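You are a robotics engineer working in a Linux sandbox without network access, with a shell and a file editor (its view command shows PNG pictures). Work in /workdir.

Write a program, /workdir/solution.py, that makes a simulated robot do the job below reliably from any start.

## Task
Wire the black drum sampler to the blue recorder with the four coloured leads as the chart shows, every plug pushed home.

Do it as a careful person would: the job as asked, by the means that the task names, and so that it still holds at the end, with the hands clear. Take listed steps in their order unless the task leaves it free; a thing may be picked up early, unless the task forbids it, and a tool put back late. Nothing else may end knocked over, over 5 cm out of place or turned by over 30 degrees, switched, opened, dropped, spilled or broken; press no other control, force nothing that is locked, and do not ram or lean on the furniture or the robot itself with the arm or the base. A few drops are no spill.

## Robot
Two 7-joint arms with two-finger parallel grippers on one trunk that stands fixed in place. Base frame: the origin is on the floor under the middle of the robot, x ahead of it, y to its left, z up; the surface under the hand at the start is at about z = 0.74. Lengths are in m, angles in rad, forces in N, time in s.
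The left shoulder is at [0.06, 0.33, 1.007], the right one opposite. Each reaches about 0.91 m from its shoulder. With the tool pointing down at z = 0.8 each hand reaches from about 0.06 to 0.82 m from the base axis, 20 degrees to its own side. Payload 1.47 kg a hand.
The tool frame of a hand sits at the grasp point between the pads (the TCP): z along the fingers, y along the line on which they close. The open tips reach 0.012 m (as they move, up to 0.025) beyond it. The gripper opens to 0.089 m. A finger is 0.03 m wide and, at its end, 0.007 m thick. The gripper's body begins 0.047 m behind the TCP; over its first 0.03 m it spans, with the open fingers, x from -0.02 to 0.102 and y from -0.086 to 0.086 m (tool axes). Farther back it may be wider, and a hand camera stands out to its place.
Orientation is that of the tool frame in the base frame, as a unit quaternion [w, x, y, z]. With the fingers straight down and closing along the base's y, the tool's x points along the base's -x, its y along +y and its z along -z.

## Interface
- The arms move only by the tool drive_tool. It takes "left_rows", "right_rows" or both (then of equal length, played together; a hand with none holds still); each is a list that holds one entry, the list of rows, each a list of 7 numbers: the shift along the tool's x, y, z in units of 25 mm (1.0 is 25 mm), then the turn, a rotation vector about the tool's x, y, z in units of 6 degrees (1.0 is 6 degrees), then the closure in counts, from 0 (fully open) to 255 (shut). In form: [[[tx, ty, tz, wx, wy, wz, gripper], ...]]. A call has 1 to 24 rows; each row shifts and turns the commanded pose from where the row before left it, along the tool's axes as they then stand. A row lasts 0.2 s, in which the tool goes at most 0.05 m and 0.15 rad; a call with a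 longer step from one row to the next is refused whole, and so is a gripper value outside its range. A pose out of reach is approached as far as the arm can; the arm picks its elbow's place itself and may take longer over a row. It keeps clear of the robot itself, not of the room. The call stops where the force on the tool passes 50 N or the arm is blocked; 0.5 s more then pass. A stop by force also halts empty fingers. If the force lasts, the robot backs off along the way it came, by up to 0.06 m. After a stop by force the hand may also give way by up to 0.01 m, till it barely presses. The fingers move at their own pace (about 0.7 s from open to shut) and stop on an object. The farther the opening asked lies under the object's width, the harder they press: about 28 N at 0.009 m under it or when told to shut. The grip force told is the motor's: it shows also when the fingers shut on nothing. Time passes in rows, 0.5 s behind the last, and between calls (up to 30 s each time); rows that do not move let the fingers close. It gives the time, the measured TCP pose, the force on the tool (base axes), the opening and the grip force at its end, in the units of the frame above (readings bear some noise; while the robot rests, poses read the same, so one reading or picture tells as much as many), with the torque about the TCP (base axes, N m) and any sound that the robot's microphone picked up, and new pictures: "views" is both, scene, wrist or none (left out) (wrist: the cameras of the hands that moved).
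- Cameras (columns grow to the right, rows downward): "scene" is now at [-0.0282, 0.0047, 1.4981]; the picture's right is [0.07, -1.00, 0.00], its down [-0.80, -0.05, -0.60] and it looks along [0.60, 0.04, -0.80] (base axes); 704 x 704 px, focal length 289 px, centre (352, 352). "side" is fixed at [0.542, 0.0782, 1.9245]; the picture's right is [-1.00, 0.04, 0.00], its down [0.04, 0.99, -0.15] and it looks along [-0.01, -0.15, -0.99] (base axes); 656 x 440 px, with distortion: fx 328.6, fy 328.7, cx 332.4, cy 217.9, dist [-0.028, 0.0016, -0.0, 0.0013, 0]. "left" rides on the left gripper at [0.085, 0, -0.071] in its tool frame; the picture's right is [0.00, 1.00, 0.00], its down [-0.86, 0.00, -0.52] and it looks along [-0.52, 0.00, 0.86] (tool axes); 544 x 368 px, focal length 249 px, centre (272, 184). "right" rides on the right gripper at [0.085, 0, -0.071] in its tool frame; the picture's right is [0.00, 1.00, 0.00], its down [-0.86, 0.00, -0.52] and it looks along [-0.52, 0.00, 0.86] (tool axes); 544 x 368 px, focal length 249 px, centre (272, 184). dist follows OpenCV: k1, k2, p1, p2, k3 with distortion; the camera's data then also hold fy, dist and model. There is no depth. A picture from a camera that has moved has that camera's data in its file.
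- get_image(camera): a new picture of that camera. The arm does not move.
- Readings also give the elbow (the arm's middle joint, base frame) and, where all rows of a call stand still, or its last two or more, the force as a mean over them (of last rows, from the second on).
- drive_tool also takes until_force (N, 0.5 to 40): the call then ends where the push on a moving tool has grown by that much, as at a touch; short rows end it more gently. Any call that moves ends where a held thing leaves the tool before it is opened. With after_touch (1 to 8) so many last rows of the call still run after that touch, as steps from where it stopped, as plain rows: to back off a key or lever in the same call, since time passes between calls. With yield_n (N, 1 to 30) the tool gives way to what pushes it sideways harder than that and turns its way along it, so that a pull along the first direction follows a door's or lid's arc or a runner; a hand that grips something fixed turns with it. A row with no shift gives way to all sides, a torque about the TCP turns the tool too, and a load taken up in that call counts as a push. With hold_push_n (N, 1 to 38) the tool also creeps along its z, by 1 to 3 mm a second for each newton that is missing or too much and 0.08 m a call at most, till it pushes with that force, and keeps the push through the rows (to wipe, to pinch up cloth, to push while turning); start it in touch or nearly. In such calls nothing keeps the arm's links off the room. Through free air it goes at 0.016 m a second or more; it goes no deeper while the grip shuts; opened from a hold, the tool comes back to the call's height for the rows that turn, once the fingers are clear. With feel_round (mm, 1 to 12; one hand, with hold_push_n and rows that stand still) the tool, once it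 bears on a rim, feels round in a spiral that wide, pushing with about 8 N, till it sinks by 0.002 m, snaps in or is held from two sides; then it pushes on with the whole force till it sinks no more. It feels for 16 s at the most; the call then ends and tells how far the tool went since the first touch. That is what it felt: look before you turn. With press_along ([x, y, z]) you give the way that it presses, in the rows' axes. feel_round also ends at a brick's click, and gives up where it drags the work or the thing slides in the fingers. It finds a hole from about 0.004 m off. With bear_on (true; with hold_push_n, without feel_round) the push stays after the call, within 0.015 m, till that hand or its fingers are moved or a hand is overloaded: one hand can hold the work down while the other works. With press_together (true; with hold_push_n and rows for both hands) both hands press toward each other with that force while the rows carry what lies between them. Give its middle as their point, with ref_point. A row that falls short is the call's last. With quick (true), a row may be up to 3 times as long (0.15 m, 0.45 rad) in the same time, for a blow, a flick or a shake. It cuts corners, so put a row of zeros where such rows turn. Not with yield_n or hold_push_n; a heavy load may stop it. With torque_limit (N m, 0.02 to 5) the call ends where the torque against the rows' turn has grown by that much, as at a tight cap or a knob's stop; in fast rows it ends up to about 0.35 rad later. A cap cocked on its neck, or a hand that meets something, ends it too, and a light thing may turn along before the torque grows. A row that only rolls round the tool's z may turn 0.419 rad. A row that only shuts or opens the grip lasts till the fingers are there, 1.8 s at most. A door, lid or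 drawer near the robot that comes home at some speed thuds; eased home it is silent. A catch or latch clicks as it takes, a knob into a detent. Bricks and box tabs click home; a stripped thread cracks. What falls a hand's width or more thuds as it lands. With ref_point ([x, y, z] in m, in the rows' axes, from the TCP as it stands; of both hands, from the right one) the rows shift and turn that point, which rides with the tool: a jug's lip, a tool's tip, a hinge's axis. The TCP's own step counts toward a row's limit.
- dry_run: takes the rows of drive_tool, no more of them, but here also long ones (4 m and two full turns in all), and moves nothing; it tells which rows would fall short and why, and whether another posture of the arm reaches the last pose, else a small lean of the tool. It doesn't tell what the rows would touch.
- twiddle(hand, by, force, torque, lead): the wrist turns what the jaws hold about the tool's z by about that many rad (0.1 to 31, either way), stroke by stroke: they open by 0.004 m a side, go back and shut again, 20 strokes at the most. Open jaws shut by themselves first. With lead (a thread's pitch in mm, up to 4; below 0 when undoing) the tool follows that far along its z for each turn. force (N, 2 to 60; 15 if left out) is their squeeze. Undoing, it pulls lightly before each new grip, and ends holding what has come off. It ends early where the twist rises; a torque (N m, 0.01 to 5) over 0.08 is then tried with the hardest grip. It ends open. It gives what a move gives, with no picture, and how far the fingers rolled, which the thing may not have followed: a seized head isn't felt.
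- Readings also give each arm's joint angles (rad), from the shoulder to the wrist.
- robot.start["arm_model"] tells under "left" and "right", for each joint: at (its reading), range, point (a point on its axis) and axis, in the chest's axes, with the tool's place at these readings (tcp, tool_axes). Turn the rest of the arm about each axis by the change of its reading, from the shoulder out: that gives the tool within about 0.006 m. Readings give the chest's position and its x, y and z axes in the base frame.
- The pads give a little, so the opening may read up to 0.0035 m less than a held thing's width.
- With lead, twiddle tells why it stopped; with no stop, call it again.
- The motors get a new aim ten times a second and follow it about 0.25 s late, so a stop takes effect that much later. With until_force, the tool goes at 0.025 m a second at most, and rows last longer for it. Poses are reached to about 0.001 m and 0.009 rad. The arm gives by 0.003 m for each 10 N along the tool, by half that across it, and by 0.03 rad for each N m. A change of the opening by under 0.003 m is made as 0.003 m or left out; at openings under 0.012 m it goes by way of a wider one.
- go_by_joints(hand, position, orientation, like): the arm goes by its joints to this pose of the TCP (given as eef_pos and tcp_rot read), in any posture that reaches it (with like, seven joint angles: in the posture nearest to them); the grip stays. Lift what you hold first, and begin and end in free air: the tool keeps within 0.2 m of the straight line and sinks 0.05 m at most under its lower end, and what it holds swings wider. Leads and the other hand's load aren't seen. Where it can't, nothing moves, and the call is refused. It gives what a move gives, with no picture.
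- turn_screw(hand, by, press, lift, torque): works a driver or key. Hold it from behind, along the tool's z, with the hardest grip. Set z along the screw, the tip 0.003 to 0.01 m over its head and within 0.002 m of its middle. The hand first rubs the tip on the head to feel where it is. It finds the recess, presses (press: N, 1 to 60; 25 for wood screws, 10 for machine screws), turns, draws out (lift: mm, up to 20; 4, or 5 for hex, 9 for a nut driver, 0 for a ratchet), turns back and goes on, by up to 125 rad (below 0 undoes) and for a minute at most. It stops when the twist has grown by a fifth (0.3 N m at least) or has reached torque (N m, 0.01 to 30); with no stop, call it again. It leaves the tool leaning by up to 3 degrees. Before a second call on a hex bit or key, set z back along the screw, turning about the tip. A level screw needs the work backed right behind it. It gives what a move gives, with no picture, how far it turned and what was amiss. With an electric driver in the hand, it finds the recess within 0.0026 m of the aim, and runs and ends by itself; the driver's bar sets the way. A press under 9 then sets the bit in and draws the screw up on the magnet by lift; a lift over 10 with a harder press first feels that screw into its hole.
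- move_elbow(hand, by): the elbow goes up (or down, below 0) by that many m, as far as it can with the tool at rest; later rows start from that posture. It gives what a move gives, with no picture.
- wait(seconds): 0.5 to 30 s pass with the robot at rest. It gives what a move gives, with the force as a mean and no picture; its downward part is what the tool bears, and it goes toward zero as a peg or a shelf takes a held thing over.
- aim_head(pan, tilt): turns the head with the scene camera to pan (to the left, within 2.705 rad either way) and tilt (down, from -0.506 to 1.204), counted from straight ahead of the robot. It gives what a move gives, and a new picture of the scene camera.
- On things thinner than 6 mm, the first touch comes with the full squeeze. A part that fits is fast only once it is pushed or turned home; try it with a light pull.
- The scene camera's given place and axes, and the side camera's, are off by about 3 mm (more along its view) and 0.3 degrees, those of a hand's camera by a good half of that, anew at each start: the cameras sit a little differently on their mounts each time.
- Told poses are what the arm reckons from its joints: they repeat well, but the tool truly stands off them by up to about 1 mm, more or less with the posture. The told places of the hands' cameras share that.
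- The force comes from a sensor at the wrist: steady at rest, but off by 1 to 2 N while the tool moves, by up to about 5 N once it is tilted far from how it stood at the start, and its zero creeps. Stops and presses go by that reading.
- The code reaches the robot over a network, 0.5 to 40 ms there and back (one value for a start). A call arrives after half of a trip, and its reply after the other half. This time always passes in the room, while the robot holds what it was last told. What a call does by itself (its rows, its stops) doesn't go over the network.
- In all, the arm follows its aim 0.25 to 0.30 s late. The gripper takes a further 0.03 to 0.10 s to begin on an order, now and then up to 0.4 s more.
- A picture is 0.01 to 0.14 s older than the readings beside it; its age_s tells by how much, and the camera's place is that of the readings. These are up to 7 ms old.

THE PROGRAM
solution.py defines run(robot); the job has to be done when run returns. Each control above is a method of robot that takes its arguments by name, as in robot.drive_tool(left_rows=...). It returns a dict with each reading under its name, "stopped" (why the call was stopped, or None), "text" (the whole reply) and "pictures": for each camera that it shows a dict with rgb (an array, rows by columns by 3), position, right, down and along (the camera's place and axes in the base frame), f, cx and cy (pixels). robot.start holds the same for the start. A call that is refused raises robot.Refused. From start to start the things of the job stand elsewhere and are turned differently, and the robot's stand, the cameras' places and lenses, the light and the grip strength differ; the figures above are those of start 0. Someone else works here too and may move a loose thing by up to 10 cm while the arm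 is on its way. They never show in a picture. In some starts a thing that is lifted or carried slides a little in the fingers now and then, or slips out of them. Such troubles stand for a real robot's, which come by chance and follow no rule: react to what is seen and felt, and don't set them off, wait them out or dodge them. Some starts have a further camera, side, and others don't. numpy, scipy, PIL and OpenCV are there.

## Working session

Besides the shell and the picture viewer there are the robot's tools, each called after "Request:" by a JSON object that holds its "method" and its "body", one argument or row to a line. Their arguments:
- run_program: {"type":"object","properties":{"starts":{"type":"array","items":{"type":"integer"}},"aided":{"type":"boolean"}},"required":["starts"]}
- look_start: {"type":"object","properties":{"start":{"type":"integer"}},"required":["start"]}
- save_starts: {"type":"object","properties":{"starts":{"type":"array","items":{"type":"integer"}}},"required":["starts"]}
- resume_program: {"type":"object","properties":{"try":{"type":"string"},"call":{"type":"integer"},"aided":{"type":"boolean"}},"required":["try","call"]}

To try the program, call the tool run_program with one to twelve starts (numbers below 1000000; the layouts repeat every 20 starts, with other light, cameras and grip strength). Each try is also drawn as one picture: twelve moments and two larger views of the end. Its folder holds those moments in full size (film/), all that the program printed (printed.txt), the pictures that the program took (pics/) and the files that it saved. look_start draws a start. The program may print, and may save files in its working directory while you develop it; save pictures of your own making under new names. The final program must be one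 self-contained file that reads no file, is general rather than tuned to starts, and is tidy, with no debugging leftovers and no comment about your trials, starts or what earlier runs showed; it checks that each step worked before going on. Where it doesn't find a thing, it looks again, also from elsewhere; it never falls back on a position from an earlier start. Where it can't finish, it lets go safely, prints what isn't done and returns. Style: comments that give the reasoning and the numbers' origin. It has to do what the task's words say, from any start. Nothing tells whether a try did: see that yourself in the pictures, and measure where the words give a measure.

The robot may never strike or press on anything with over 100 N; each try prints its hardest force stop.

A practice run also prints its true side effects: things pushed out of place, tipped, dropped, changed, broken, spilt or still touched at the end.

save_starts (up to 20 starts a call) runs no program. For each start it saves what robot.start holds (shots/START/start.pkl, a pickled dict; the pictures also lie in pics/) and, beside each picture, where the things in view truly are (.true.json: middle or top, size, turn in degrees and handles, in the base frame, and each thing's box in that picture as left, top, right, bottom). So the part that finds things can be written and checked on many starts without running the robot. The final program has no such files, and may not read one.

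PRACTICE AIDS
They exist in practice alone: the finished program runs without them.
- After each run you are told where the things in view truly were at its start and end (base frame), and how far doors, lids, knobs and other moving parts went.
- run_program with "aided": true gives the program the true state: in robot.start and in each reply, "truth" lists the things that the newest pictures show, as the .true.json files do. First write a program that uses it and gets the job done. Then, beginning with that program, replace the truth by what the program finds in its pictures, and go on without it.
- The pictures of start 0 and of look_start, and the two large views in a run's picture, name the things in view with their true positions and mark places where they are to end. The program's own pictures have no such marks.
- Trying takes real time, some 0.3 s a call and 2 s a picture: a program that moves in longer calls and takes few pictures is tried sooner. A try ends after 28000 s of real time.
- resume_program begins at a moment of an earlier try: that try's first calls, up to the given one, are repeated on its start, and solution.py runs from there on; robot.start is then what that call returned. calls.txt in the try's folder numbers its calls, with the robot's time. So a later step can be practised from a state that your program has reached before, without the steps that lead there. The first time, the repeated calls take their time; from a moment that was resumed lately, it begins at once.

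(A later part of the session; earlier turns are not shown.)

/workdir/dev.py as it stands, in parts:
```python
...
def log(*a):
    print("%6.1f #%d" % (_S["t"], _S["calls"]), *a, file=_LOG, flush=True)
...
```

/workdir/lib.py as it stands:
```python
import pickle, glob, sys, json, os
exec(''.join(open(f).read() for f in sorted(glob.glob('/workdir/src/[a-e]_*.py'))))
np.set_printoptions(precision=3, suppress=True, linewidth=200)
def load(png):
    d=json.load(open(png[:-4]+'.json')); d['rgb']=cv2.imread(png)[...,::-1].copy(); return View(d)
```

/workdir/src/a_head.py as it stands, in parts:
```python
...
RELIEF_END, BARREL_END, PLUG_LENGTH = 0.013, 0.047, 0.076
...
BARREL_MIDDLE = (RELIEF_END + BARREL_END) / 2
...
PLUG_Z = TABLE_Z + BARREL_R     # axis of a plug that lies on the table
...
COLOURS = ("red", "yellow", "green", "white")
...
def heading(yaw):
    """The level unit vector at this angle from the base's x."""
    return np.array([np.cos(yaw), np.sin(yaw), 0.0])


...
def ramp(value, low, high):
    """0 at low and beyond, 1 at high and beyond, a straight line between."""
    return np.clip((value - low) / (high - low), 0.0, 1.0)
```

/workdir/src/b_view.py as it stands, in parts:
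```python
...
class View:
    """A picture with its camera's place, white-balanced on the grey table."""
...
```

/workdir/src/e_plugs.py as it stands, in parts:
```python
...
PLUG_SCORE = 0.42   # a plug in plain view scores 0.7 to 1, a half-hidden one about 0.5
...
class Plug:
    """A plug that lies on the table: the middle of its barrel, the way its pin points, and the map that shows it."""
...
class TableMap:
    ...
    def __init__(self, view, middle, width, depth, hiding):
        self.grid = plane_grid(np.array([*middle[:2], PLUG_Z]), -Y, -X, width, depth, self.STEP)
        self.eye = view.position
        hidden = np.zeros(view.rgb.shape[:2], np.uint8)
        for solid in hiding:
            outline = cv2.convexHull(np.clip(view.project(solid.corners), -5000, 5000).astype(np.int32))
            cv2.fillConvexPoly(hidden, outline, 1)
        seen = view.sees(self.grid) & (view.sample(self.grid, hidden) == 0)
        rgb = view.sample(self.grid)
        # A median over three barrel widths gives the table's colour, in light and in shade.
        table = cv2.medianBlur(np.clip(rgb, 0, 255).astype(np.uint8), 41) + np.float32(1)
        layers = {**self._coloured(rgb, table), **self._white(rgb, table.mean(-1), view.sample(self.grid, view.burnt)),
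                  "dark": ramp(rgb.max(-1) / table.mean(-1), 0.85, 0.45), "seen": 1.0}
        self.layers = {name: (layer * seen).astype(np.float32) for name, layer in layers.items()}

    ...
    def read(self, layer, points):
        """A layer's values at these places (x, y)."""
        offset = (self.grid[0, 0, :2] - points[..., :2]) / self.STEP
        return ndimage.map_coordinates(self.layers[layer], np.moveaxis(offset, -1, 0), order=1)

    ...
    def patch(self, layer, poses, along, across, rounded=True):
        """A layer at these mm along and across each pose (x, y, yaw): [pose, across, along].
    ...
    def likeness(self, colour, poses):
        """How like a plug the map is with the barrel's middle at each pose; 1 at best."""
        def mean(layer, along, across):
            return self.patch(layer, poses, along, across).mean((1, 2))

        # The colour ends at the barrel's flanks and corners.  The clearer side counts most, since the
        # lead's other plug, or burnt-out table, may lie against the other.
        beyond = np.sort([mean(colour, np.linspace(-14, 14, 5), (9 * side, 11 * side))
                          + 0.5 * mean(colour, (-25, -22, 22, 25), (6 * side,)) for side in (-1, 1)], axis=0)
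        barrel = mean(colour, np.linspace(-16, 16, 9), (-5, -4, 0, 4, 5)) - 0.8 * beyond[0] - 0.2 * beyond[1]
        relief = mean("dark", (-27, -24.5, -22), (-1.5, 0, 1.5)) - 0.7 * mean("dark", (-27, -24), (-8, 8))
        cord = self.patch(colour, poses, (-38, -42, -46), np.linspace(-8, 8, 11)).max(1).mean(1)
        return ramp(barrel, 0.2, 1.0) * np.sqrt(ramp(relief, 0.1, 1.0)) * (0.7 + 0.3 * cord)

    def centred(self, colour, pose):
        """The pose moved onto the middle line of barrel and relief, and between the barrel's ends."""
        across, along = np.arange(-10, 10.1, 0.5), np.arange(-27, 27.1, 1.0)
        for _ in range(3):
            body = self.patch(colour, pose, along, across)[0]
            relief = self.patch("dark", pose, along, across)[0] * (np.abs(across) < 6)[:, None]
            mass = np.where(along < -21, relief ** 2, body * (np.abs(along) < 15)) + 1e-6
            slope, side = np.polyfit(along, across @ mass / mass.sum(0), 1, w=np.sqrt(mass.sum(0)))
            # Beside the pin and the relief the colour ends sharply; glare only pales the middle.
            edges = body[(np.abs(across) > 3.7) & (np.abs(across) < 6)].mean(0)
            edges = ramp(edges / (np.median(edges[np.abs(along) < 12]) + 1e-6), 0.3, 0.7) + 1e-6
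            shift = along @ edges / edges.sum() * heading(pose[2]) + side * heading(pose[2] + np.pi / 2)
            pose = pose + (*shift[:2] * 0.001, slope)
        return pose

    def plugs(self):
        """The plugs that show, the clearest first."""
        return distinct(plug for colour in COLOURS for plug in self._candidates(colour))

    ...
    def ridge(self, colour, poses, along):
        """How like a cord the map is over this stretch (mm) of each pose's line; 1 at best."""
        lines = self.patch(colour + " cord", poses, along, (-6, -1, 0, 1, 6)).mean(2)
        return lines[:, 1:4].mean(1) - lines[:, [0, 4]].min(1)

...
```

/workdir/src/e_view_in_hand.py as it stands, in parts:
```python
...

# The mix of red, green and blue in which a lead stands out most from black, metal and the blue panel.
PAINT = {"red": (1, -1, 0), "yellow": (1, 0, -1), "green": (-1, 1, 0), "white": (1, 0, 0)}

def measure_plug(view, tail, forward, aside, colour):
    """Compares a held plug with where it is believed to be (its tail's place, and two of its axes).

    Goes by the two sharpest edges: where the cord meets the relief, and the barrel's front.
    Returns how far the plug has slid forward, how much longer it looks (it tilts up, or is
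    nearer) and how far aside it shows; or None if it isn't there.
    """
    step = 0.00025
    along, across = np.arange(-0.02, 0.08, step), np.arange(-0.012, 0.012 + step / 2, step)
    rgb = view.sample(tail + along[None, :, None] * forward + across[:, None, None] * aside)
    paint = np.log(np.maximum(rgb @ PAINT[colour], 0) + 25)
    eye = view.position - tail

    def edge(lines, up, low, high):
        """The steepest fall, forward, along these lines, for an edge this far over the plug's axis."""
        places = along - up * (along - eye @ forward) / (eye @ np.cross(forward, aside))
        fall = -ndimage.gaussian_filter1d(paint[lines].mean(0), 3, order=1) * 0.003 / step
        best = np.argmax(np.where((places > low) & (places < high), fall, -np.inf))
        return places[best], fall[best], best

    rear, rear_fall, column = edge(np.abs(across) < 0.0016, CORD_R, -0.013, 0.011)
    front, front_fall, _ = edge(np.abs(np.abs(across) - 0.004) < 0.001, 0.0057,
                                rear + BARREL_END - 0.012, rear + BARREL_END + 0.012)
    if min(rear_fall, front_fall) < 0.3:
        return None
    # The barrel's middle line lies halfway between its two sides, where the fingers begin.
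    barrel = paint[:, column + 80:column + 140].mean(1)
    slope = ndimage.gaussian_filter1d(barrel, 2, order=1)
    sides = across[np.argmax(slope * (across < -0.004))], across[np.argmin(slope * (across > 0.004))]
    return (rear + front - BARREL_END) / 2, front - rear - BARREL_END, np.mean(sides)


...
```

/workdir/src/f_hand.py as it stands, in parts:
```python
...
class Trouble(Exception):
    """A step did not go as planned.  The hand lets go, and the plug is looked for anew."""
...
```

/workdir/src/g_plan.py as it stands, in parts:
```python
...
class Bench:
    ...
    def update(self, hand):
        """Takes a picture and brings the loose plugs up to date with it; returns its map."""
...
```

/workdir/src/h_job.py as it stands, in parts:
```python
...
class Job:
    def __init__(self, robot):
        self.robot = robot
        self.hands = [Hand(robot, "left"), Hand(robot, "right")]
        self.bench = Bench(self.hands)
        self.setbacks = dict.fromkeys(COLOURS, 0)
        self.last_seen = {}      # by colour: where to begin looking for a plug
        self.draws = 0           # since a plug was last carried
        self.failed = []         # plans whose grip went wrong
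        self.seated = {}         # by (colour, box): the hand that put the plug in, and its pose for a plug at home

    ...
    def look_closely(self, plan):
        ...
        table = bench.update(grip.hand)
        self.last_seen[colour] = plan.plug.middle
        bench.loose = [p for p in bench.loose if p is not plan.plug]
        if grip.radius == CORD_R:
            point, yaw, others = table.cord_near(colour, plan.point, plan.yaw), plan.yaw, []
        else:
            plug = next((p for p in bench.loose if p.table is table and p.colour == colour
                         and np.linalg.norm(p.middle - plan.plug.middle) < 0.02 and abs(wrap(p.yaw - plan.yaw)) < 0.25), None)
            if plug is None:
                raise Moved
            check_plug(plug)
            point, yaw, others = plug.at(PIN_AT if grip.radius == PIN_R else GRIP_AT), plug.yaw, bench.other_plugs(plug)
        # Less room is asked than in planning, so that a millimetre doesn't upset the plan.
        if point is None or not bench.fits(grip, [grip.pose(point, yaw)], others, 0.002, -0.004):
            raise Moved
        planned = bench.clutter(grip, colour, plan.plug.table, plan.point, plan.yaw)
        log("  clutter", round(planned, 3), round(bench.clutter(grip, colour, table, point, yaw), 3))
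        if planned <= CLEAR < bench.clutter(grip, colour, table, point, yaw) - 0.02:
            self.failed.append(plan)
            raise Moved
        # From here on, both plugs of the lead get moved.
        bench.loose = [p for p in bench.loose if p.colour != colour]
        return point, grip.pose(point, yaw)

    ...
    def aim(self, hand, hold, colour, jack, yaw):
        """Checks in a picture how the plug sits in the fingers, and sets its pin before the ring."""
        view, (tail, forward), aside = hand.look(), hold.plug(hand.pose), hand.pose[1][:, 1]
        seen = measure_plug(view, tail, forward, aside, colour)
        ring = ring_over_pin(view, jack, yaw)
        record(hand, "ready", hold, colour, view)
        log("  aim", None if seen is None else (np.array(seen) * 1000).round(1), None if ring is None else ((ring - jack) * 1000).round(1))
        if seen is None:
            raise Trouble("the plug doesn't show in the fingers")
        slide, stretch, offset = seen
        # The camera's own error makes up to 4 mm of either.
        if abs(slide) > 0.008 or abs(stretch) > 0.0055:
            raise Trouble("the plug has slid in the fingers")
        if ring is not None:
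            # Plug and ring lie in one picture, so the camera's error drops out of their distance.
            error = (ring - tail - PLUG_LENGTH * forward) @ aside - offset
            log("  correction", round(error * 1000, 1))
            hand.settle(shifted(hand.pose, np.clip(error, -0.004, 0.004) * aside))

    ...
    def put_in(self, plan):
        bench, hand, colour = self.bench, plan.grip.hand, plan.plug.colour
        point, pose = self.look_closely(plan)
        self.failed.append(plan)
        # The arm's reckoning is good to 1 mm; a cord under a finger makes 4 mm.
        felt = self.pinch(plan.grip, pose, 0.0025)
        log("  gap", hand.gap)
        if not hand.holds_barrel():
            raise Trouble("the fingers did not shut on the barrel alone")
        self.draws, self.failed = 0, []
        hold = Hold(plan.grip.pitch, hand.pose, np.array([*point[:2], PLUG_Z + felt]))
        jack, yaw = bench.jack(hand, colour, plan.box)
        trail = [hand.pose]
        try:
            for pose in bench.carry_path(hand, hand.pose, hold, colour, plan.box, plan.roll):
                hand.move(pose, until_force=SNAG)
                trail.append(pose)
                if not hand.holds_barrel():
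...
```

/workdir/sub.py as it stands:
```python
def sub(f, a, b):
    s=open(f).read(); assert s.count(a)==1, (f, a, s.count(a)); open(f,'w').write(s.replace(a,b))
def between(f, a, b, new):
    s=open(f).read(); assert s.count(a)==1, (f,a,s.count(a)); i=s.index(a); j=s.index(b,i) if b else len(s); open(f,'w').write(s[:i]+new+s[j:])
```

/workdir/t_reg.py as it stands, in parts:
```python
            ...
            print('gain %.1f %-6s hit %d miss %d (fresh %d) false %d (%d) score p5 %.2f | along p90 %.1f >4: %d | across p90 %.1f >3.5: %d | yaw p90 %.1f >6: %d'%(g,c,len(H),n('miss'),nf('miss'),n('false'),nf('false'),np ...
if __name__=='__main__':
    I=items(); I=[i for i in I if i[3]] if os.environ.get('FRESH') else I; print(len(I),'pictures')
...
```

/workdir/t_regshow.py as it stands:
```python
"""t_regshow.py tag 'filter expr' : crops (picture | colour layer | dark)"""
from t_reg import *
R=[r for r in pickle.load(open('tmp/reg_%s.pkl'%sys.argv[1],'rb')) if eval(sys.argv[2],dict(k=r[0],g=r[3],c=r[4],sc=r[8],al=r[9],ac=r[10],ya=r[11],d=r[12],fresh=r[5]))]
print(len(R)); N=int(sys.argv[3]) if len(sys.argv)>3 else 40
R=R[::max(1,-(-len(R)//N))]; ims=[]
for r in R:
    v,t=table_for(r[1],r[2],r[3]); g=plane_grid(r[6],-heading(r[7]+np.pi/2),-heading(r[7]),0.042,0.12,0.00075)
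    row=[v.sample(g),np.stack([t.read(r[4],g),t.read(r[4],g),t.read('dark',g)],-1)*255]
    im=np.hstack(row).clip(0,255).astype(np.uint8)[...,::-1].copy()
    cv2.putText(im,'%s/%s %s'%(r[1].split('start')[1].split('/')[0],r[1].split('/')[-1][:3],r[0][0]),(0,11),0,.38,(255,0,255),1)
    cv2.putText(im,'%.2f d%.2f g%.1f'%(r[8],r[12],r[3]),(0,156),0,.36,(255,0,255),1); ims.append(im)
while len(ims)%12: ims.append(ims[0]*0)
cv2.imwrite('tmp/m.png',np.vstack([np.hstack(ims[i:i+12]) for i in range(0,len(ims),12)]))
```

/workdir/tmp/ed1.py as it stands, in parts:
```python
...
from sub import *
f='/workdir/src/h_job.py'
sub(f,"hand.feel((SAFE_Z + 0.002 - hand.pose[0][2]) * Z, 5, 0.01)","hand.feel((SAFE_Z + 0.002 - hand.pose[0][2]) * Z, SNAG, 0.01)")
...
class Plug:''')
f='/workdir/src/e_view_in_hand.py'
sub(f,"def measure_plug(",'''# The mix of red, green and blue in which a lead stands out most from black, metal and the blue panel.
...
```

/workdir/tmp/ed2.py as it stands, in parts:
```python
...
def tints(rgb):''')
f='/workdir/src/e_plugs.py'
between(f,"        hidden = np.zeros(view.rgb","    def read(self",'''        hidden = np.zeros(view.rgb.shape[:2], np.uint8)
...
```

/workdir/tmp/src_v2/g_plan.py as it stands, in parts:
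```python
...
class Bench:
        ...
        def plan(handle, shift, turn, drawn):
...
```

View /workdir/tmp/m.png

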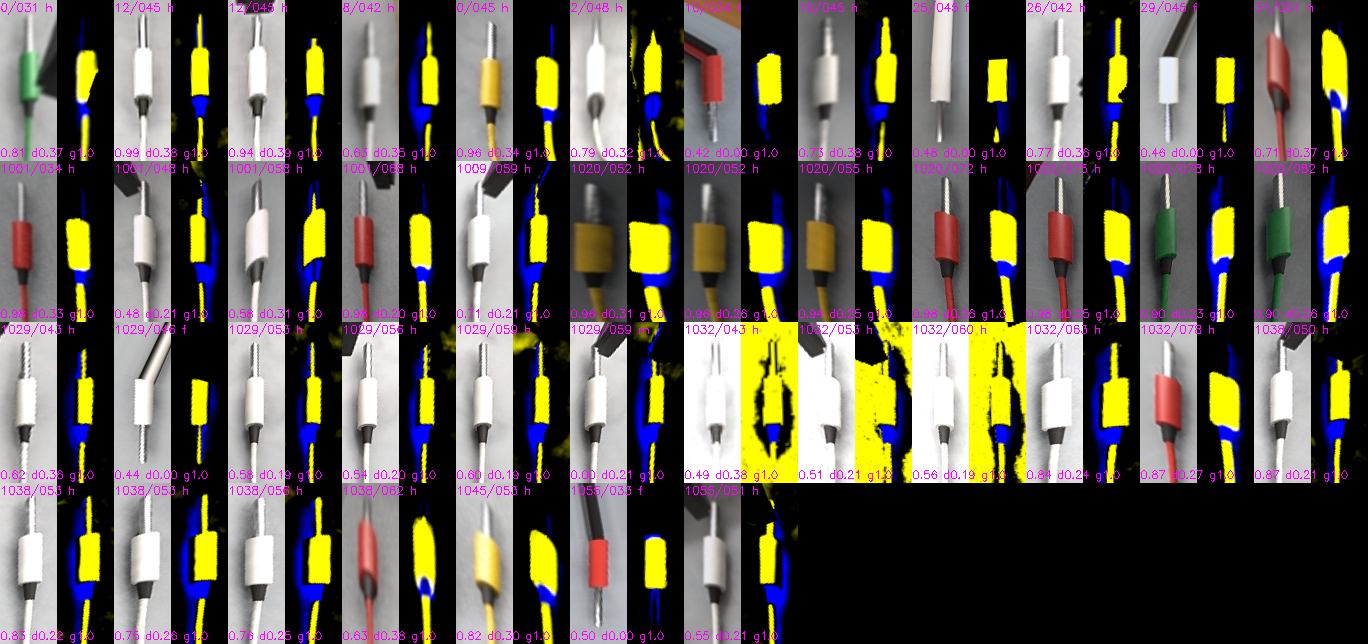

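```bash
cd /workdir && python3 - <<'EOF'
from sub import *
f='src/e_plugs.py'
sub(f,'''        relief = mean("dark", (-27, -24.5, -22), (-1.5, 0, 1.5)) - 0.7 * mean("dark", (-27, -24), (-8, 8))
''','''        # The relief is black and narrow, though its shadow may lie on one side.
        relief = (mean("dark", (-27, -24.5, -22), (-1.5, 0, 1.5))
                  - np.minimum(mean("dark", (-27, -24), (-8,)), mean("dark", (-27, -24), (8,))))
''')
sub(f,"np.sqrt(ramp(relief, 0.1, 1.0))","ramp(relief, 0.15, 0.7)")
sub(f,"0.85, 0.45)","0.78, 0.38)")
EOF
FRESH=1 OMP_NUM_THREADS=1 python3 t_reg.py v3 0.6 1 1.3 && python3 t_regshow.py v3 'k!="hit" or sc<0.55 or abs(ya)>7' 48
```

```text
228 pictures
gain 0.6 red    hit 127 miss 0 (fresh 0) false 0 (0) score p5 0.90 | along p90 3.5 >4: 7 | across p90 3.6 >3.5: 15 | yaw p90 2.8 >6: 0
gain 0.6 yellow hit 124 miss 0 (fresh 0) false 0 (0) score p5 0.87 | along p90 2.7 >4: 2 | across p90 3.2 >3.5: 10 | yaw p90 2.4 >6: 0
gain 0.6 green  hit 129 miss 0 (fresh 0) false 0 (0) score p5 0.96 | along p90 2.9 >4: 8 | across p90 2.3 >3.5: 1 | yaw p90 1.8 >6: 0
gain 0.6 white  hit 101 miss 41 (fresh 41) false 0 (0) score p5 0.59 | along p90 3.5 >4: 7 | across p90 3.4 >3.5: 7 | yaw p90 3.9 >6: 1
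gain 1.0 red    hit 127 miss 0 (fresh 0) false 0 (0) score p5 0.89 | along p90 3.3 >4: 7 | across p90 3.6 >3.5: 15 | yaw p90 2.8 >6: 0
gain 1.0 yellow hit 124 miss 0 (fresh 0) false 0 (0) score p5 0.94 | along p90 2.7 >4: 2 | across p90 2.9 >3.5: 5 | yaw p90 2.6 >6: 0
gain 1.0 green  hit 129 miss 0 (fresh 0) false 0 (0) score p5 0.97 | along p90 2.9 >4: 8 | across p90 2.3 >3.5: 1 | yaw p90 1.9 >6: 0
gain 1.0 white  hit 142 miss 0 (fresh 0) false 0 (0) score p5 0.68 | along p90 3.6 >4: 11 | across p90 3.1 >3.5: 11 | yaw p90 4.6 >6: 3
gain 1.3 red    hit 127 miss 0 (fresh 0) false 0 (0) score p5 0.86 | along p90 3.2 >4: 6 | across p90 3.6 >3.5: 15 | yaw p90 2.8 >6: 0
gain 1.3 yellow hit 124 miss 0 (fresh 0) false 0 (0) score p5 0.76 | along p90 2.8 >4: 3 | across p90 3.3 >3.5: 12 | yaw p90 3.0 >6: 3
gain 1.3 green  hit 129 miss 0 (fresh 0) false 0 (0) score p5 0.97 | along p90 3.0 >4: 8 | across p90 2.4 >3.5: 1 | yaw p90 1.9 >6: 0
gain 1.3 white  hit 114 miss 28 (fresh 28) false 5 (5) score p5 0.51 | along p90 9.2 >4: 28 | across p90 3.7 >3.5: 15 | yaw p90 9.4 >6: 23
108
```

View /workdir/tmp/m.png

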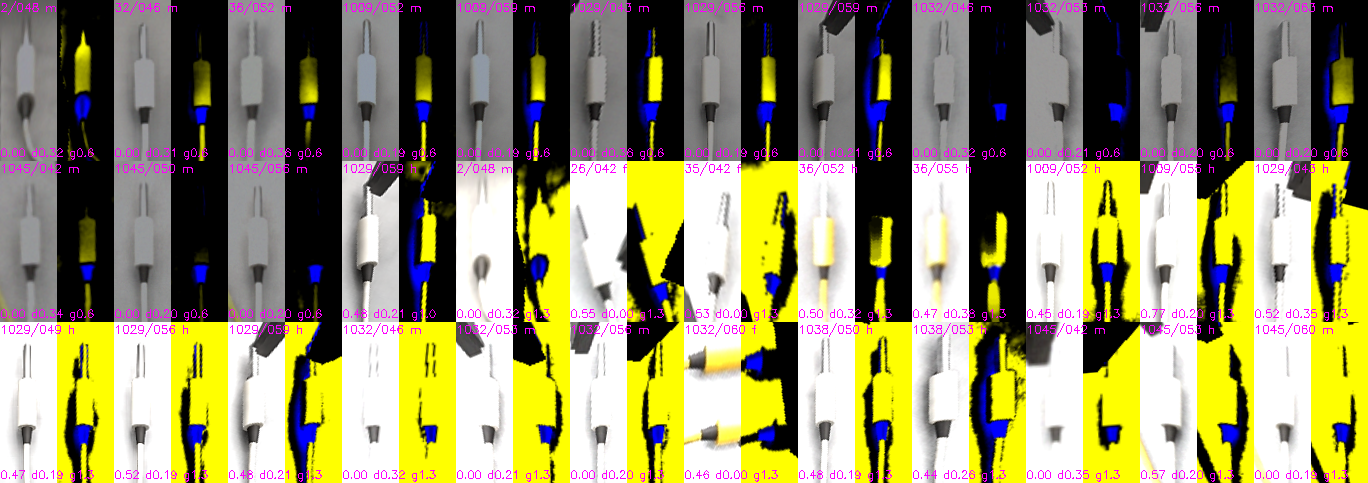

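```bash
cd /workdir && cp src/e_plugs.py tmp/e_plugs_v3.py && python3 - <<'EOF'
from sub import *
f='src/e_plugs.py'
between(f,"    def centred(","    def plugs(",'''    def centred(self, colour, pose):
        """The pose moved onto the middle line of barrel and relief, and along it till the relief is in its place."""
        across, along = np.arange(-10, 10.1, 0.5), np.arange(-35, 15.1, 1.0)
        for _ in range(3):
            body = self.patch(colour, pose, along, across)[0]
            relief = self.patch("dark", pose, along, across)[0] ** 2 * (np.abs(across) < 5)[:, None]
            mass = np.where(along < -21, relief * (along > -28), body * (along > -15)) + 1e-6
            slope, side = np.polyfit(along, across @ mass / mass.sum(0), 1, w=np.sqrt(mass.sum(0)))
            # No light hides the relief's black, nor does a barrel's shadow reach its middle line.
            black = ramp(relief[np.abs(across) < 2].min(0), 0.05, 0.3) * (along < -11) + 1e-6
            ahead = along @ black / black.sum() + 1000 * (BARREL_MIDDLE - RELIEF_END / 2)
            shift = ahead * heading(pose[2]) + side * heading(pose[2] + np.pi / 2)
            pose = pose + (*shift[:2] * 0.001, slope)
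        return pose

''')
EOF
FRESH=1 OMP_NUM_THREADS=1 python3 t_reg.py v4 1 1.2; python3 - <<'EOF'
import pickle,numpy as np
for tag in ('v3','v4'):
    R=pickle.load(open(f'/workdir/tmp/reg_{tag}.pkl','rb'))
    for c in ('red','yellow','green','white'):
        a=np.array([r[9] for r in R if r[0]=='hit' and r[3]==1 and r[4]==c and r[12]<0.23]); print(tag,c,len(a),a.mean().round(1),a.std().round(1),a.min().round(1),a.max().round(1))
EOF
```

```text
228 pictures
gain 1.0 red    hit 127 miss 0 (fresh 0) false 2 (2) score p5 0.90 | along p90 3.9 >4: 12 | across p90 3.6 >3.5: 14 | yaw p90 2.5 >6: 0
gain 1.0 yellow hit 124 miss 0 (fresh 0) false 0 (0) score p5 0.94 | along p90 2.7 >4: 7 | across p90 2.8 >3.5: 5 | yaw p90 2.3 >6: 0
gain 1.0 green  hit 129 miss 0 (fresh 0) false 0 (0) score p5 0.97 | along p90 3.3 >4: 10 | across p90 2.3 >3.5: 1 | yaw p90 1.7 >6: 0
gain 1.0 white  hit 142 miss 0 (fresh 0) false 2 (2) score p5 0.66 | along p90 3.0 >4: 3 | across p90 3.1 >3.5: 10 | yaw p90 3.8 >6: 2
gain 1.2 red    hit 127 miss 0 (fresh 0) false 2 (2) score p5 0.90 | along p90 3.9 >4: 12 | across p90 3.6 >3.5: 14 | yaw p90 2.4 >6: 0
gain 1.2 yellow hit 124 miss 0 (fresh 0) false 0 (0) score p5 0.88 | along p90 2.7 >4: 7 | across p90 3.0 >3.5: 8 | yaw p90 2.6 >6: 1
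gain 1.2 green  hit 129 miss 0 (fresh 0) false 0 (0) score p5 0.97 | along p90 3.3 >4: 10 | across p90 2.3 >3.5: 1 | yaw p90 1.7 >6: 0
gain 1.2 white  hit 124 miss 18 (fresh 18) false 3 (3) score p5 0.59 | along p90 3.0 >4: 3 | across p90 3.7 >3.5: 15 | yaw p90 6.5 >6: 15
v3 red 33 0.8 1.4 -1.1 4.2
v3 yellow 38 -0.2 1.3 -3.5 2.9
v3 green 47 1.0 1.7 -1.7 5.4
v3 white 55 1.4 1.7 -0.7 7.9
v4 red 33 1.2 1.5 -1.0 4.9
v4 yellow 38 -0.1 1.4 -4.3 3.0
v4 green 47 1.6 1.7 -0.8 5.6
v4 white 55 -0.0 1.2 -2.3 3.6
```

```bash
cd /workdir && python3 t_regshow.py v4 'k=="false" or (g==1 and sc<0.6) or (g==1 and abs(ya)>6)' 24
```

```text
15
```

View /workdir/tmp/m.png

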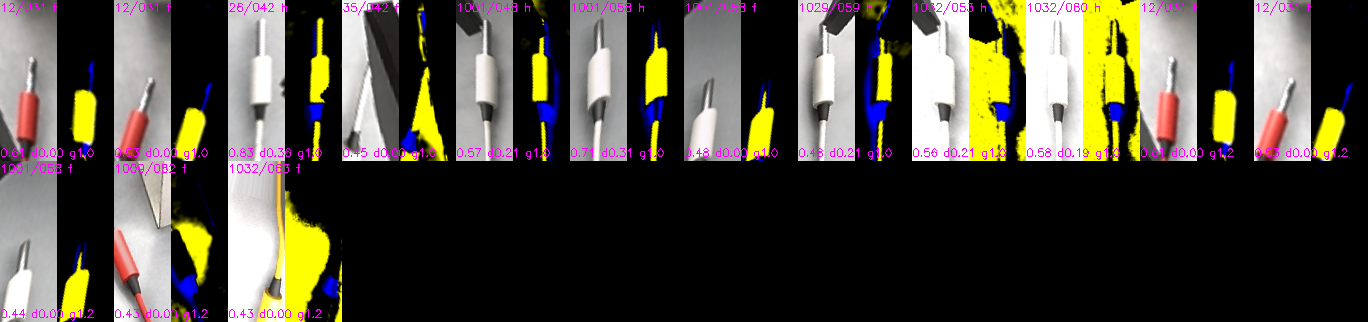

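```bash
cd /workdir && python3 - <<'EOF'
from sub import *
f='src/e_plugs.py'
between(f,"            scores = self.likeness(colour, trials)","    def ridge(",'''            scores = self.likeness(colour, trials)
            if scores.max() > 0.6 * PLUG_SCORE:
                pose = self.centred(colour, trials[scores.argmax()])
                score = self.likeness(colour, pose)[0]
                # Centring goes astray where part of the plug is hidden.
                pose = pose if score > 0.6 * scores.max() else trials[scores.argmax()]
                if max(score, scores.max()) > PLUG_SCORE:
                    yield Plug(colour, np.array([*pose[:2], PLUG_Z]), pose[2], self, max(score, scores.max()))

''')
EOF
FRESH=1 OMP_NUM_THREADS=1 python3 t_reg.py v5 1
cat > t_inhand.py <<'EOF'
from lib import *
D=[]
for f in sorted(glob.glob('runs/0*/rec*_ready.pkl')):
    if int(f[5:8])<14: continue
    d=pickle.load(open(f,'rb')); d['f']=f; D.append(d)
def test(mp,gain=1):
    out=[]
    for d in D:
        pic=dict(d['pic']); pic['rgb']=(pic['rgb']*float(gain)).clip(0,255).astype(np.uint8)
        v=View(pic); p,R=d['pose']; aside=R[:,1]; fw=R@[-np.cos(d['pitch']),0,np.sin(d['pitch'])]
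        tail=p+R@d['point']-0.024*fw
        r=mp(v,tail,fw,aside,d['colour']); t=d['true']
        true=np.nan if t is None else (np.array(t['centre'])-(tail+0.038*fw))@fw*1000
        out.append((COLOURS.index(d['colour']),true,*(np.array(r)*1000 if r is not None else [np.nan]*3)))
    return np.array(out)
def show(name,E):
    for i,c in enumerate(COLOURS):
        e=E[E[:,0]==i]; ok=np.isfinite(e[:,2]); s=(e[:,2]-e[:,1]); s=s[np.isfinite(s)]
        print('%-8s %-6s n %d none %d | slide-true %.1f±%.1f | stretch %.1f±%.1f [%.1f %.1f] | aside ±%.1f'%(name,c,len(e),(~ok).sum(),s.mean(),s.std(),e[ok,3].mean(),e[ok,3].std(),e[ok,3].min(),e[ok,3].max(),e[ok,4].std()))
if __name__=='__main__':
    for g in map(float,sys.argv[1:]): show('g%.1f'%g,test(measure_plug,g))
EOF
python3 t_inhand.py 1
python3 - <<'EOF'
import sys; sys.path.insert(0,'/workdir')
import os; os.chdir('/workdir')
import lib, t_inhand as T
for name,k in (('half',0.5),('third',0.33)):
    lib.PAINT.update(red=(1,-k,0),yellow=(1,0,-k),green=(-k/2,1,-k/2))
    T.show(name,T.test(lib.measure_plug))
EOF
```

```text
228 pictures
gain 1.0 red    hit 127 miss 0 (fresh 0) false 0 (0) score p5 0.90 | along p90 3.9 >4: 12 | across p90 3.6 >3.5: 14 | yaw p90 2.5 >6: 0
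gain 1.0 yellow hit 124 miss 0 (fresh 0) false 0 (0) score p5 0.94 | along p90 2.7 >4: 7 | across p90 2.8 >3.5: 5 | yaw p90 2.3 >6: 0
gain 1.0 green  hit 129 miss 0 (fresh 0) false 0 (0) score p5 0.97 | along p90 3.3 >4: 10 | across p90 2.3 >3.5: 1 | yaw p90 1.7 >6: 0
gain 1.0 white  hit 142 miss 0 (fresh 0) false 0 (0) score p5 0.66 | along p90 3.0 >4: 3 | across p90 3.1 >3.5: 10 | yaw p90 3.7 >6: 2
g1.0     red    n 53 none 0 | slide-true 0.5±1.3 | stretch 0.1±1.1 [-2.2 2.9] | aside ±1.3
g1.0     yellow n 57 none 0 | slide-true -1.6±1.8 | stretch -0.1±1.7 [-5.5 3.7] | aside ±1.4
g1.0     green  n 69 none 14 | slide-true -0.1±1.7 | stretch 0.0±1.1 [-2.5 2.4] | aside ±1.2
g1.0     white  n 54 none 0 | slide-true -1.6±2.1 | stretch 0.2±1.5 [-3.2 4.3] | aside ±1.4
half     red    n 53 none 1 | slide-true 0.3±1.3 | stretch 0.3±1.1 [-2.3 3.0] | aside ±1.2
half     yellow n 57 none 0 | slide-true -1.7±1.9 | stretch 0.2±1.6 [-3.2 5.2] | aside ±1.3
half     green  n 69 none 2 | slide-true -0.3±1.7 | stretch 0.2±1.0 [-2.7 2.4] | aside ±1.1
half     white  n 54 none 0 | slide-true -1.6±2.1 | stretch 0.2±1.5 [-3.2 4.3] | aside ±1.4
third    red    n 53 none 1 | slide-true 0.3±1.3 | stretch 0.3±1.1 [-2.3 3.0] | aside ±1.2
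third    yellow n 57 none 0 | slide-true -1.8±1.9 | stretch 0.2±1.6 [-3.3 5.2] | aside ±1.3
third    green  n 69 none 2 | slide-true -0.4±1.7 | stretch 0.3±1.0 [-2.7 2.4] | aside ±1.1
third    white  n 54 none 0 | slide-true -1.6±2.1 | stretch 0.2±1.5 [-3.2 4.3] | aside ±1.4
```

```bash
cd /workdir && cat > tmp/t2.py <<'EOF'
import sys; sys.path.insert(0,'/workdir')
import lib, t_inhand as T, numpy as np, re
src=open('src/e_view_in_hand.py').read()
for name,k,off in (('full25',1,'25'),('half25',0.5,'25'),('half.2',0.5,'0.2*np.percentile(rgb @ PAINT[colour],90)'),('half.1',0.5,'0.1*np.percentile(rgb @ PAINT[colour],90)+5'),('.7.1',0.7,'0.1*np.percentile(rgb @ PAINT[colour],90)+5')):
    g=dict(vars(lib)); F=g['F']=[]
    exec(src.replace('0) + 25)','0) + %s)'%off).replace("    if min(rear_fall","    F.append((COLOURS.index(colour),rear_fall,front_fall))\n    if 0 and min(rear_fall"),g)
    g['PAINT'].update(red=(1,-k,0),yellow=(1,0,-k),green=(-k/2,1,-k/2) if k<1 else (-1,1,0))
    E=T.test(g['measure_plug']); F=np.array(F)
    print(name,' | '.join('%s rear %.2f front %.2f str %.1f..%.1f'%(c[0],F[F[:,0]==i,1].min(),F[F[:,0]==i,2].min(),E[E[:,0]==i,3].min(),E[E[:,0]==i,3].max()) for i,c in enumerate(lib.COLOURS)))
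    if name=='half25': print([T.D[i]['f'] for i in np.nonzero(F[:,1:].min(1)<0.3)[0]])
EOF
python3 tmp/t2.py
```

```text
full25 r rear 0.68 front 0.55 str -2.2..2.9 | y rear 0.59 front 0.34 str -5.5..3.7 | g rear 0.39 front 0.16 str -2.5..2.4 | w rear 0.68 front 0.43 str -3.2..4.3
half25 r rear 0.59 front 0.26 str -2.3..3.0 | y rear 0.69 front 0.31 str -3.2..5.2 | g rear 0.47 front 0.21 str -2.7..9.7 | w rear 0.68 front 0.43 str -3.2..4.3
['runs/015_start2/rec05_ready.pkl', 'runs/015_start2/rec09_ready.pkl', 'runs/015_start2/rec11_ready.pkl']
half.2 r rear 0.57 front 0.25 str -2.3..2.9 | y rear 0.68 front 0.28 str -3.3..5.2 | g rear 0.53 front 0.22 str -2.7..9.7 | w rear 0.60 front 0.37 str -3.2..4.3
half.1 r rear 0.64 front 0.28 str -2.3..2.9 | y rear 0.76 front 0.32 str -3.2..5.2 | g rear 0.58 front 0.24 str -2.7..9.9 | w rear 0.69 front 0.41 str -3.2..4.3
.7.1 r rear 0.71 front 0.37 str -2.1..3.0 | y rear 0.81 front 0.32 str -3.1..5.4 | g rear 0.63 front 0.32 str -2.7..2.6 | w rear 0.69 front 0.41 str -3.2..4.3
```

```bash
cd /workdir && cat > tmp/ed3.py <<'EOF'
import sys; sys.path.insert(0,'/workdir')
from sub import *
f='/workdir/src/e_view_in_hand.py'
between(f,"# The mix of red","def measure_plug(",'''# The mix of red, green and blue in which a lead stands out from black, metal and the blue panel.
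# It leaves some weight to white, for the glare on a barrel.
PAINT = {"red": (1, -0.7, 0), "yellow": (1, 0, -0.7), "green": (-0.35, 1, -0.35), "white": (1, 0, 0)}


''')
sub(f,"""    paint = np.log(np.maximum(rgb @ PAINT[colour], 0) + 25)
""","""    paint = np.maximum(rgb @ PAINT[colour], 0)
    paint = np.log(paint + 0.1 * np.percentile(paint, 90) + 5)
""")
sub(f,"    if min(rear_fall, front_fall) < 0.3:","    # In the worst light either edge still falls by 0.3.\n    if min(rear_fall, front_fall) < 0.2:")
f='/workdir/src/h_job.py'
between(f,"        if seen is None:\n            raise Trouble(\"the plug doesn't show","        if ring is not None:",'''        # The camera's own error makes up to 5 mm of stretch, and 3 mm of slide.
        if seen is None or abs(seen[1]) > 0.007:
            # If fresh grips look no better, the light is to blame: touch and the snap have to do.
            if self.setbacks[colour] >= 3:
                return
            raise Trouble("the plug doesn't sit straight in the fingers")
        slide, _, offset = seen
        hold.point += (slide - np.clip(slide, -0.003, 0.003)) * forward @ hand.pose[1]
''')
sub(f,"""            if plug is None:
                raise Moved
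""","""            if plug is None:
                # Glare may hide a plug from this one place.  Found there anew from elsewhere, it is there.
                again = any(np.linalg.norm(plan.plug.middle - p.middle) < 0.008 for p in self.missed)
                self.missed.append(plan.plug)
                if not again or plan.plug.score < 0.6:
                    raise Moved
                plug = plan.plug
""")
sub(f,"""        self.seated = {} ""","""        self.missed = []         # plugs that didn't show from close by
        self.seated = {} """)
sub(f,"self.draws, self.failed = 0, []","self.draws, self.failed, self.missed = 0, [], []")
EOF
python3 tmp/ed3.py; python3 t_inhand.py 1 | cut -c1-110; ./brief.sh 020_start35 "HOOK" | sed -n 2,32p | cut -c1-125;  ./brief.sh 020_start25 "HOOK" | grep -E "white|TROUB|draw|felt" | cut -c1-125
```

```text
g1.0     red    n 53 none 0 | slide-true 0.4±1.2 | stretch 0.3±1.1 [-2.1 3.0] | aside ±1.3
g1.0     yellow n 57 none 0 | slide-true -1.6±1.9 | stretch 0.2±1.7 [-3.1 5.4] | aside ±1.3
g1.0     green  n 69 none 0 | slide-true -0.2±1.6 | stretch 0.1±1.0 [-2.7 2.6] | aside ±1.2
g1.0     white  n 54 none 0 | slide-true -1.6±2.1 | stretch 0.2±1.5 [-3.2 4.3] | aside ±1.3
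  48.5 #39 yellow recorder Ins i right at [-0.066 -0.15 ] -0.02 along 0.024 0.0
 103.1 #79 yellow sampler Ins i right at [-0.067 -0.206] -0.34 along 0.024 0.0
 167.2 #120 green sampler Draw d left at [-0.011  0.219] 0.27 along -0.032 
 182.3 #131   draw gap 0.004
 187.2 #132   drawn False 0.004 expect [-0.05   0.208]
 201.6 #140 red sampler Ins i left at [-0.002  0.361] 0.06 along 0.024 0.0
 259.0 #183 red recorder Ins i left at [-0.028  0.41 ] 0.54 along 0.024 0.0
 328.1 #219 green sampler Ins i left at [-0.03   0.272] 0.29 along 0.024 0.0
 332.0 #222   moved
 332.0 #223 green sampler Ins i left at [-0.057  0.264] 0.27 along 0.024 0.0
 385.3 #264 green recorder Draw d left at [-0.052  0.201] 0.69 along -0.095 
 393.6 #269   felt table at 8.2 True
 393.6 #269 TROUBLE the fingers did not get down to the table
 408.2 #277 green recorder Draw d left at [-0.052  0.202] 0.73 along -0.079 
 416.6 #282   felt table at 6.9 True
 418.2 #284   draw gap 0.0
 418.2 #284 TROUBLE the fingers shut on nothing
 433.8 #293 green recorder Draw d left at [-0.051  0.202] 0.77 along -0.111 
 446.7 #302   felt table at 4.9 True
 448.4 #304   draw gap 0.0033
 453.6 #305   drawn True 0.0033 expect [-0.08   0.024]
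 472.1 #315 TROUBLE no way was found to take the plug
 476.0 #318 green recorder Draw h left at [-0.052  0.198] 0.9 along -0.149 
 491.0 #326   draw gap 0.0033
 501.2 #327   drawn True 0.0033 expect [0.076 0.351]
 523.9 #343 TROUBLE no way was found to take the plug
 528.2 #346 green recorder Draw h left at [0.077 0.252] 0.32 along -0.189 
 544.4 #357   draw gap 0.0035
 551.7 #358   drawn True 0.0035 expect [0.128 0.341]
 560.9 #361   HOOKED [0.412 0.284 0.85 ] [ 0.8 -5.2 -2.3]
 570.5 #369 green recorder Ins i left at [0.1   0.265] 0.26 skew -0.2 pitch 0 along 0.024 0.0
 125.3 #91   draw gap 0.0036
 129.2 #92   drawn False 0.004 expect [-0.106  0.278]
 336.1 #209 white recorder Draw d right at [-0.03  -0.319] 2.49 skew 3.14 pitch 0 along 0.024 
 342.8 #216 white recorder Ins i right at [-0.164 -0.253] -1.08 along 0.024 0.0
 409.1 #270 white sampler Draw d 1 right at [-0.087 -0.063] -0.62 skew 0.35 pitch 0.14 along 0.024 
 418.4 #276   felt table at 8.3 True
 418.4 #276 TROUBLE the fingers did not get down to the table
 433.3 #284 white sampler Draw h right at [-0.08  -0.062] 2.51 along 0.122 
 445.4 #293   draw gap 0.0032
 456.8 #294   drawn True 0.0036 expect [ 0.054 -0.229]
 475.8 #305 white sampler Draw h right at [-0.06  -0.053] -0.34 skew 3.14 pitch 0 along -0.077 
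 493.1 #316   draw gap 0.0036
 507.9 #317   drawn False 0.0036 expect [ 0.03  -0.324]
 530.0 #334 white sampler Draw d right at [-0.154 -0.179] 2.54 skew 3.14 pitch 0 along 0.024 
 541.9 #342   draw gap 0.0137
 546.8 #343   drawn False 0.0137 expect [-0.183 -0.154]
 566.3 #353 white sampler Ins i left at [-0.178 -0.152] 2.22 skew -0.4 pitch 0 along 0.024 0.0
```

```bash
cd /workdir && cat t_plan.py; cat tmp/e_resume.py
```

```text
import pickle, glob, sys, time
exec(''.join(open(f).read() for f in sorted(glob.glob('src/[a-g]_*.py'))))
np.set_printoptions(precision=2,suppress=True)
L=pickle.load(open('sv/layouts.pkl','rb'))
class R: start=pickle.load(open('shots/0/start.pkl','rb'))
R.start['stopped']=None
for s in range(20):
    d=pickle.load(open(f'sv/{s}.pkl','rb')); pan={k:Panel(*v) for k,v in L[s]['panels'].items()}
    H=[Hand(R,'left'),Hand(R,'right')]; B=Bench(H); B.panels={h:pan for h in H}; B.middle=(pan['sampler'].middle+pan['recorder'].middle)/2
    B.solids=[box_solid(p) for p in pan.values()]+[chart_solid(L[s]['chart']+[-0.02,-0.035,0.023],0)]
    B.wiring={c:dict(sampler=a,recorder=b) for c,(a,b) in zip(COLOURS,[(0,2),(1,0),(2,3),(3,1)])}
    for k in ('left_far','left_near','right_far','right_near'):
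        h=H[k[0]=='r']; h.pose=d[k]['pose']; h.look=lambda:View(d[k]['pic']); B.update(h)
    out=[]; t0=time.time()
    for c in COLOURS:
        ps=B.known(c); side=np.sign(ps[0].middle[1]-B.middle[1]); ps.sort(key=lambda p:side*p.middle[1])
        for p,box in zip(ps,BOXES[::int(side)]):
            i=next(B.insertions(p,box,CLEAR),None)
            if i: out.append('%s%s'%(c[0],'' if (i.grip.skew,i.grip.pitch,i.roll)==(0,0,0) else '(%g,%g,%g)'%(i.grip.skew,i.grip.pitch,i.roll))); continue
            q=next(B.draws(p,box,CLEAR),None)
            out.append('%s[%s %s]'%(c[0].upper(),'c' if any(B.insertions(p,box,1)) else '', q and 'd%.0f %s sk%.1f t%.1f'%(np.linalg.norm(q.point-p.at(0))*100,((q.end-p.middle)[:2]*100).round().astype(int),q.grip.skew,bearing(q.path[0][1][:,1])-bearing(q.path[2][1][:,1]))))
    print(s,'%.1fs'%(time.time()-t0),' '.join(out))

def run(robot):
    robot=_Spy(robot); J=Job(robot); B=J.bench
    for h in J.hands: h.closure=int(round(255*(1-h.gap/0.089)))
    for h in J.hands: J.let_go(h) if h.pose[0][2]<0.9 else None; h.go_to_rest()
    robot.aim_head(pan=0,tilt=0.85)
    T=[t for t in _S["truth"] if t["name"].endswith(" plug") and t["centre"][2]>0.78]
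    ys=[t["centre"][1] for t in T if t["name"]=="yellow plug"]; y0=round((max(ys)-0.125)*20)/20; x=round((T[0]["centre"][0]+0.007)*100)/100
    pan={"sampler":Panel(x,y0+0.105,JACK_Z,0),"recorder":Panel(x,y0-0.105,JACK_Z,0)}
    B.panels={h:pan for h in J.hands}; B.middle=np.array([x,y0,JACK_Z])
    B.solids=[box_solid(p) for p in pan.values()]+[chart_solid(np.array([x+0.215,y0+0.07,0.905]),0)]
    B.wiring={c:dict(sampler=a,recorder=b) for c,(a,b) in zip(COLOURS,[(0,2),(1,0),(2,3),(3,1)])}
    for t in T:
        key=t["name"].split()[0],BOXES[int(t["centre"][1]<y0)]; B.home.add(key); h=J.hands[BOXES.index(key[1])]
        J.seated[key]=h,(B.jack(h,*key)[0]+(-0.023,0,0.0187),tool_rotation(0))
    log(x,y0,B.home)
    J.survey=lambda:None
    J.run(); log("END")
```

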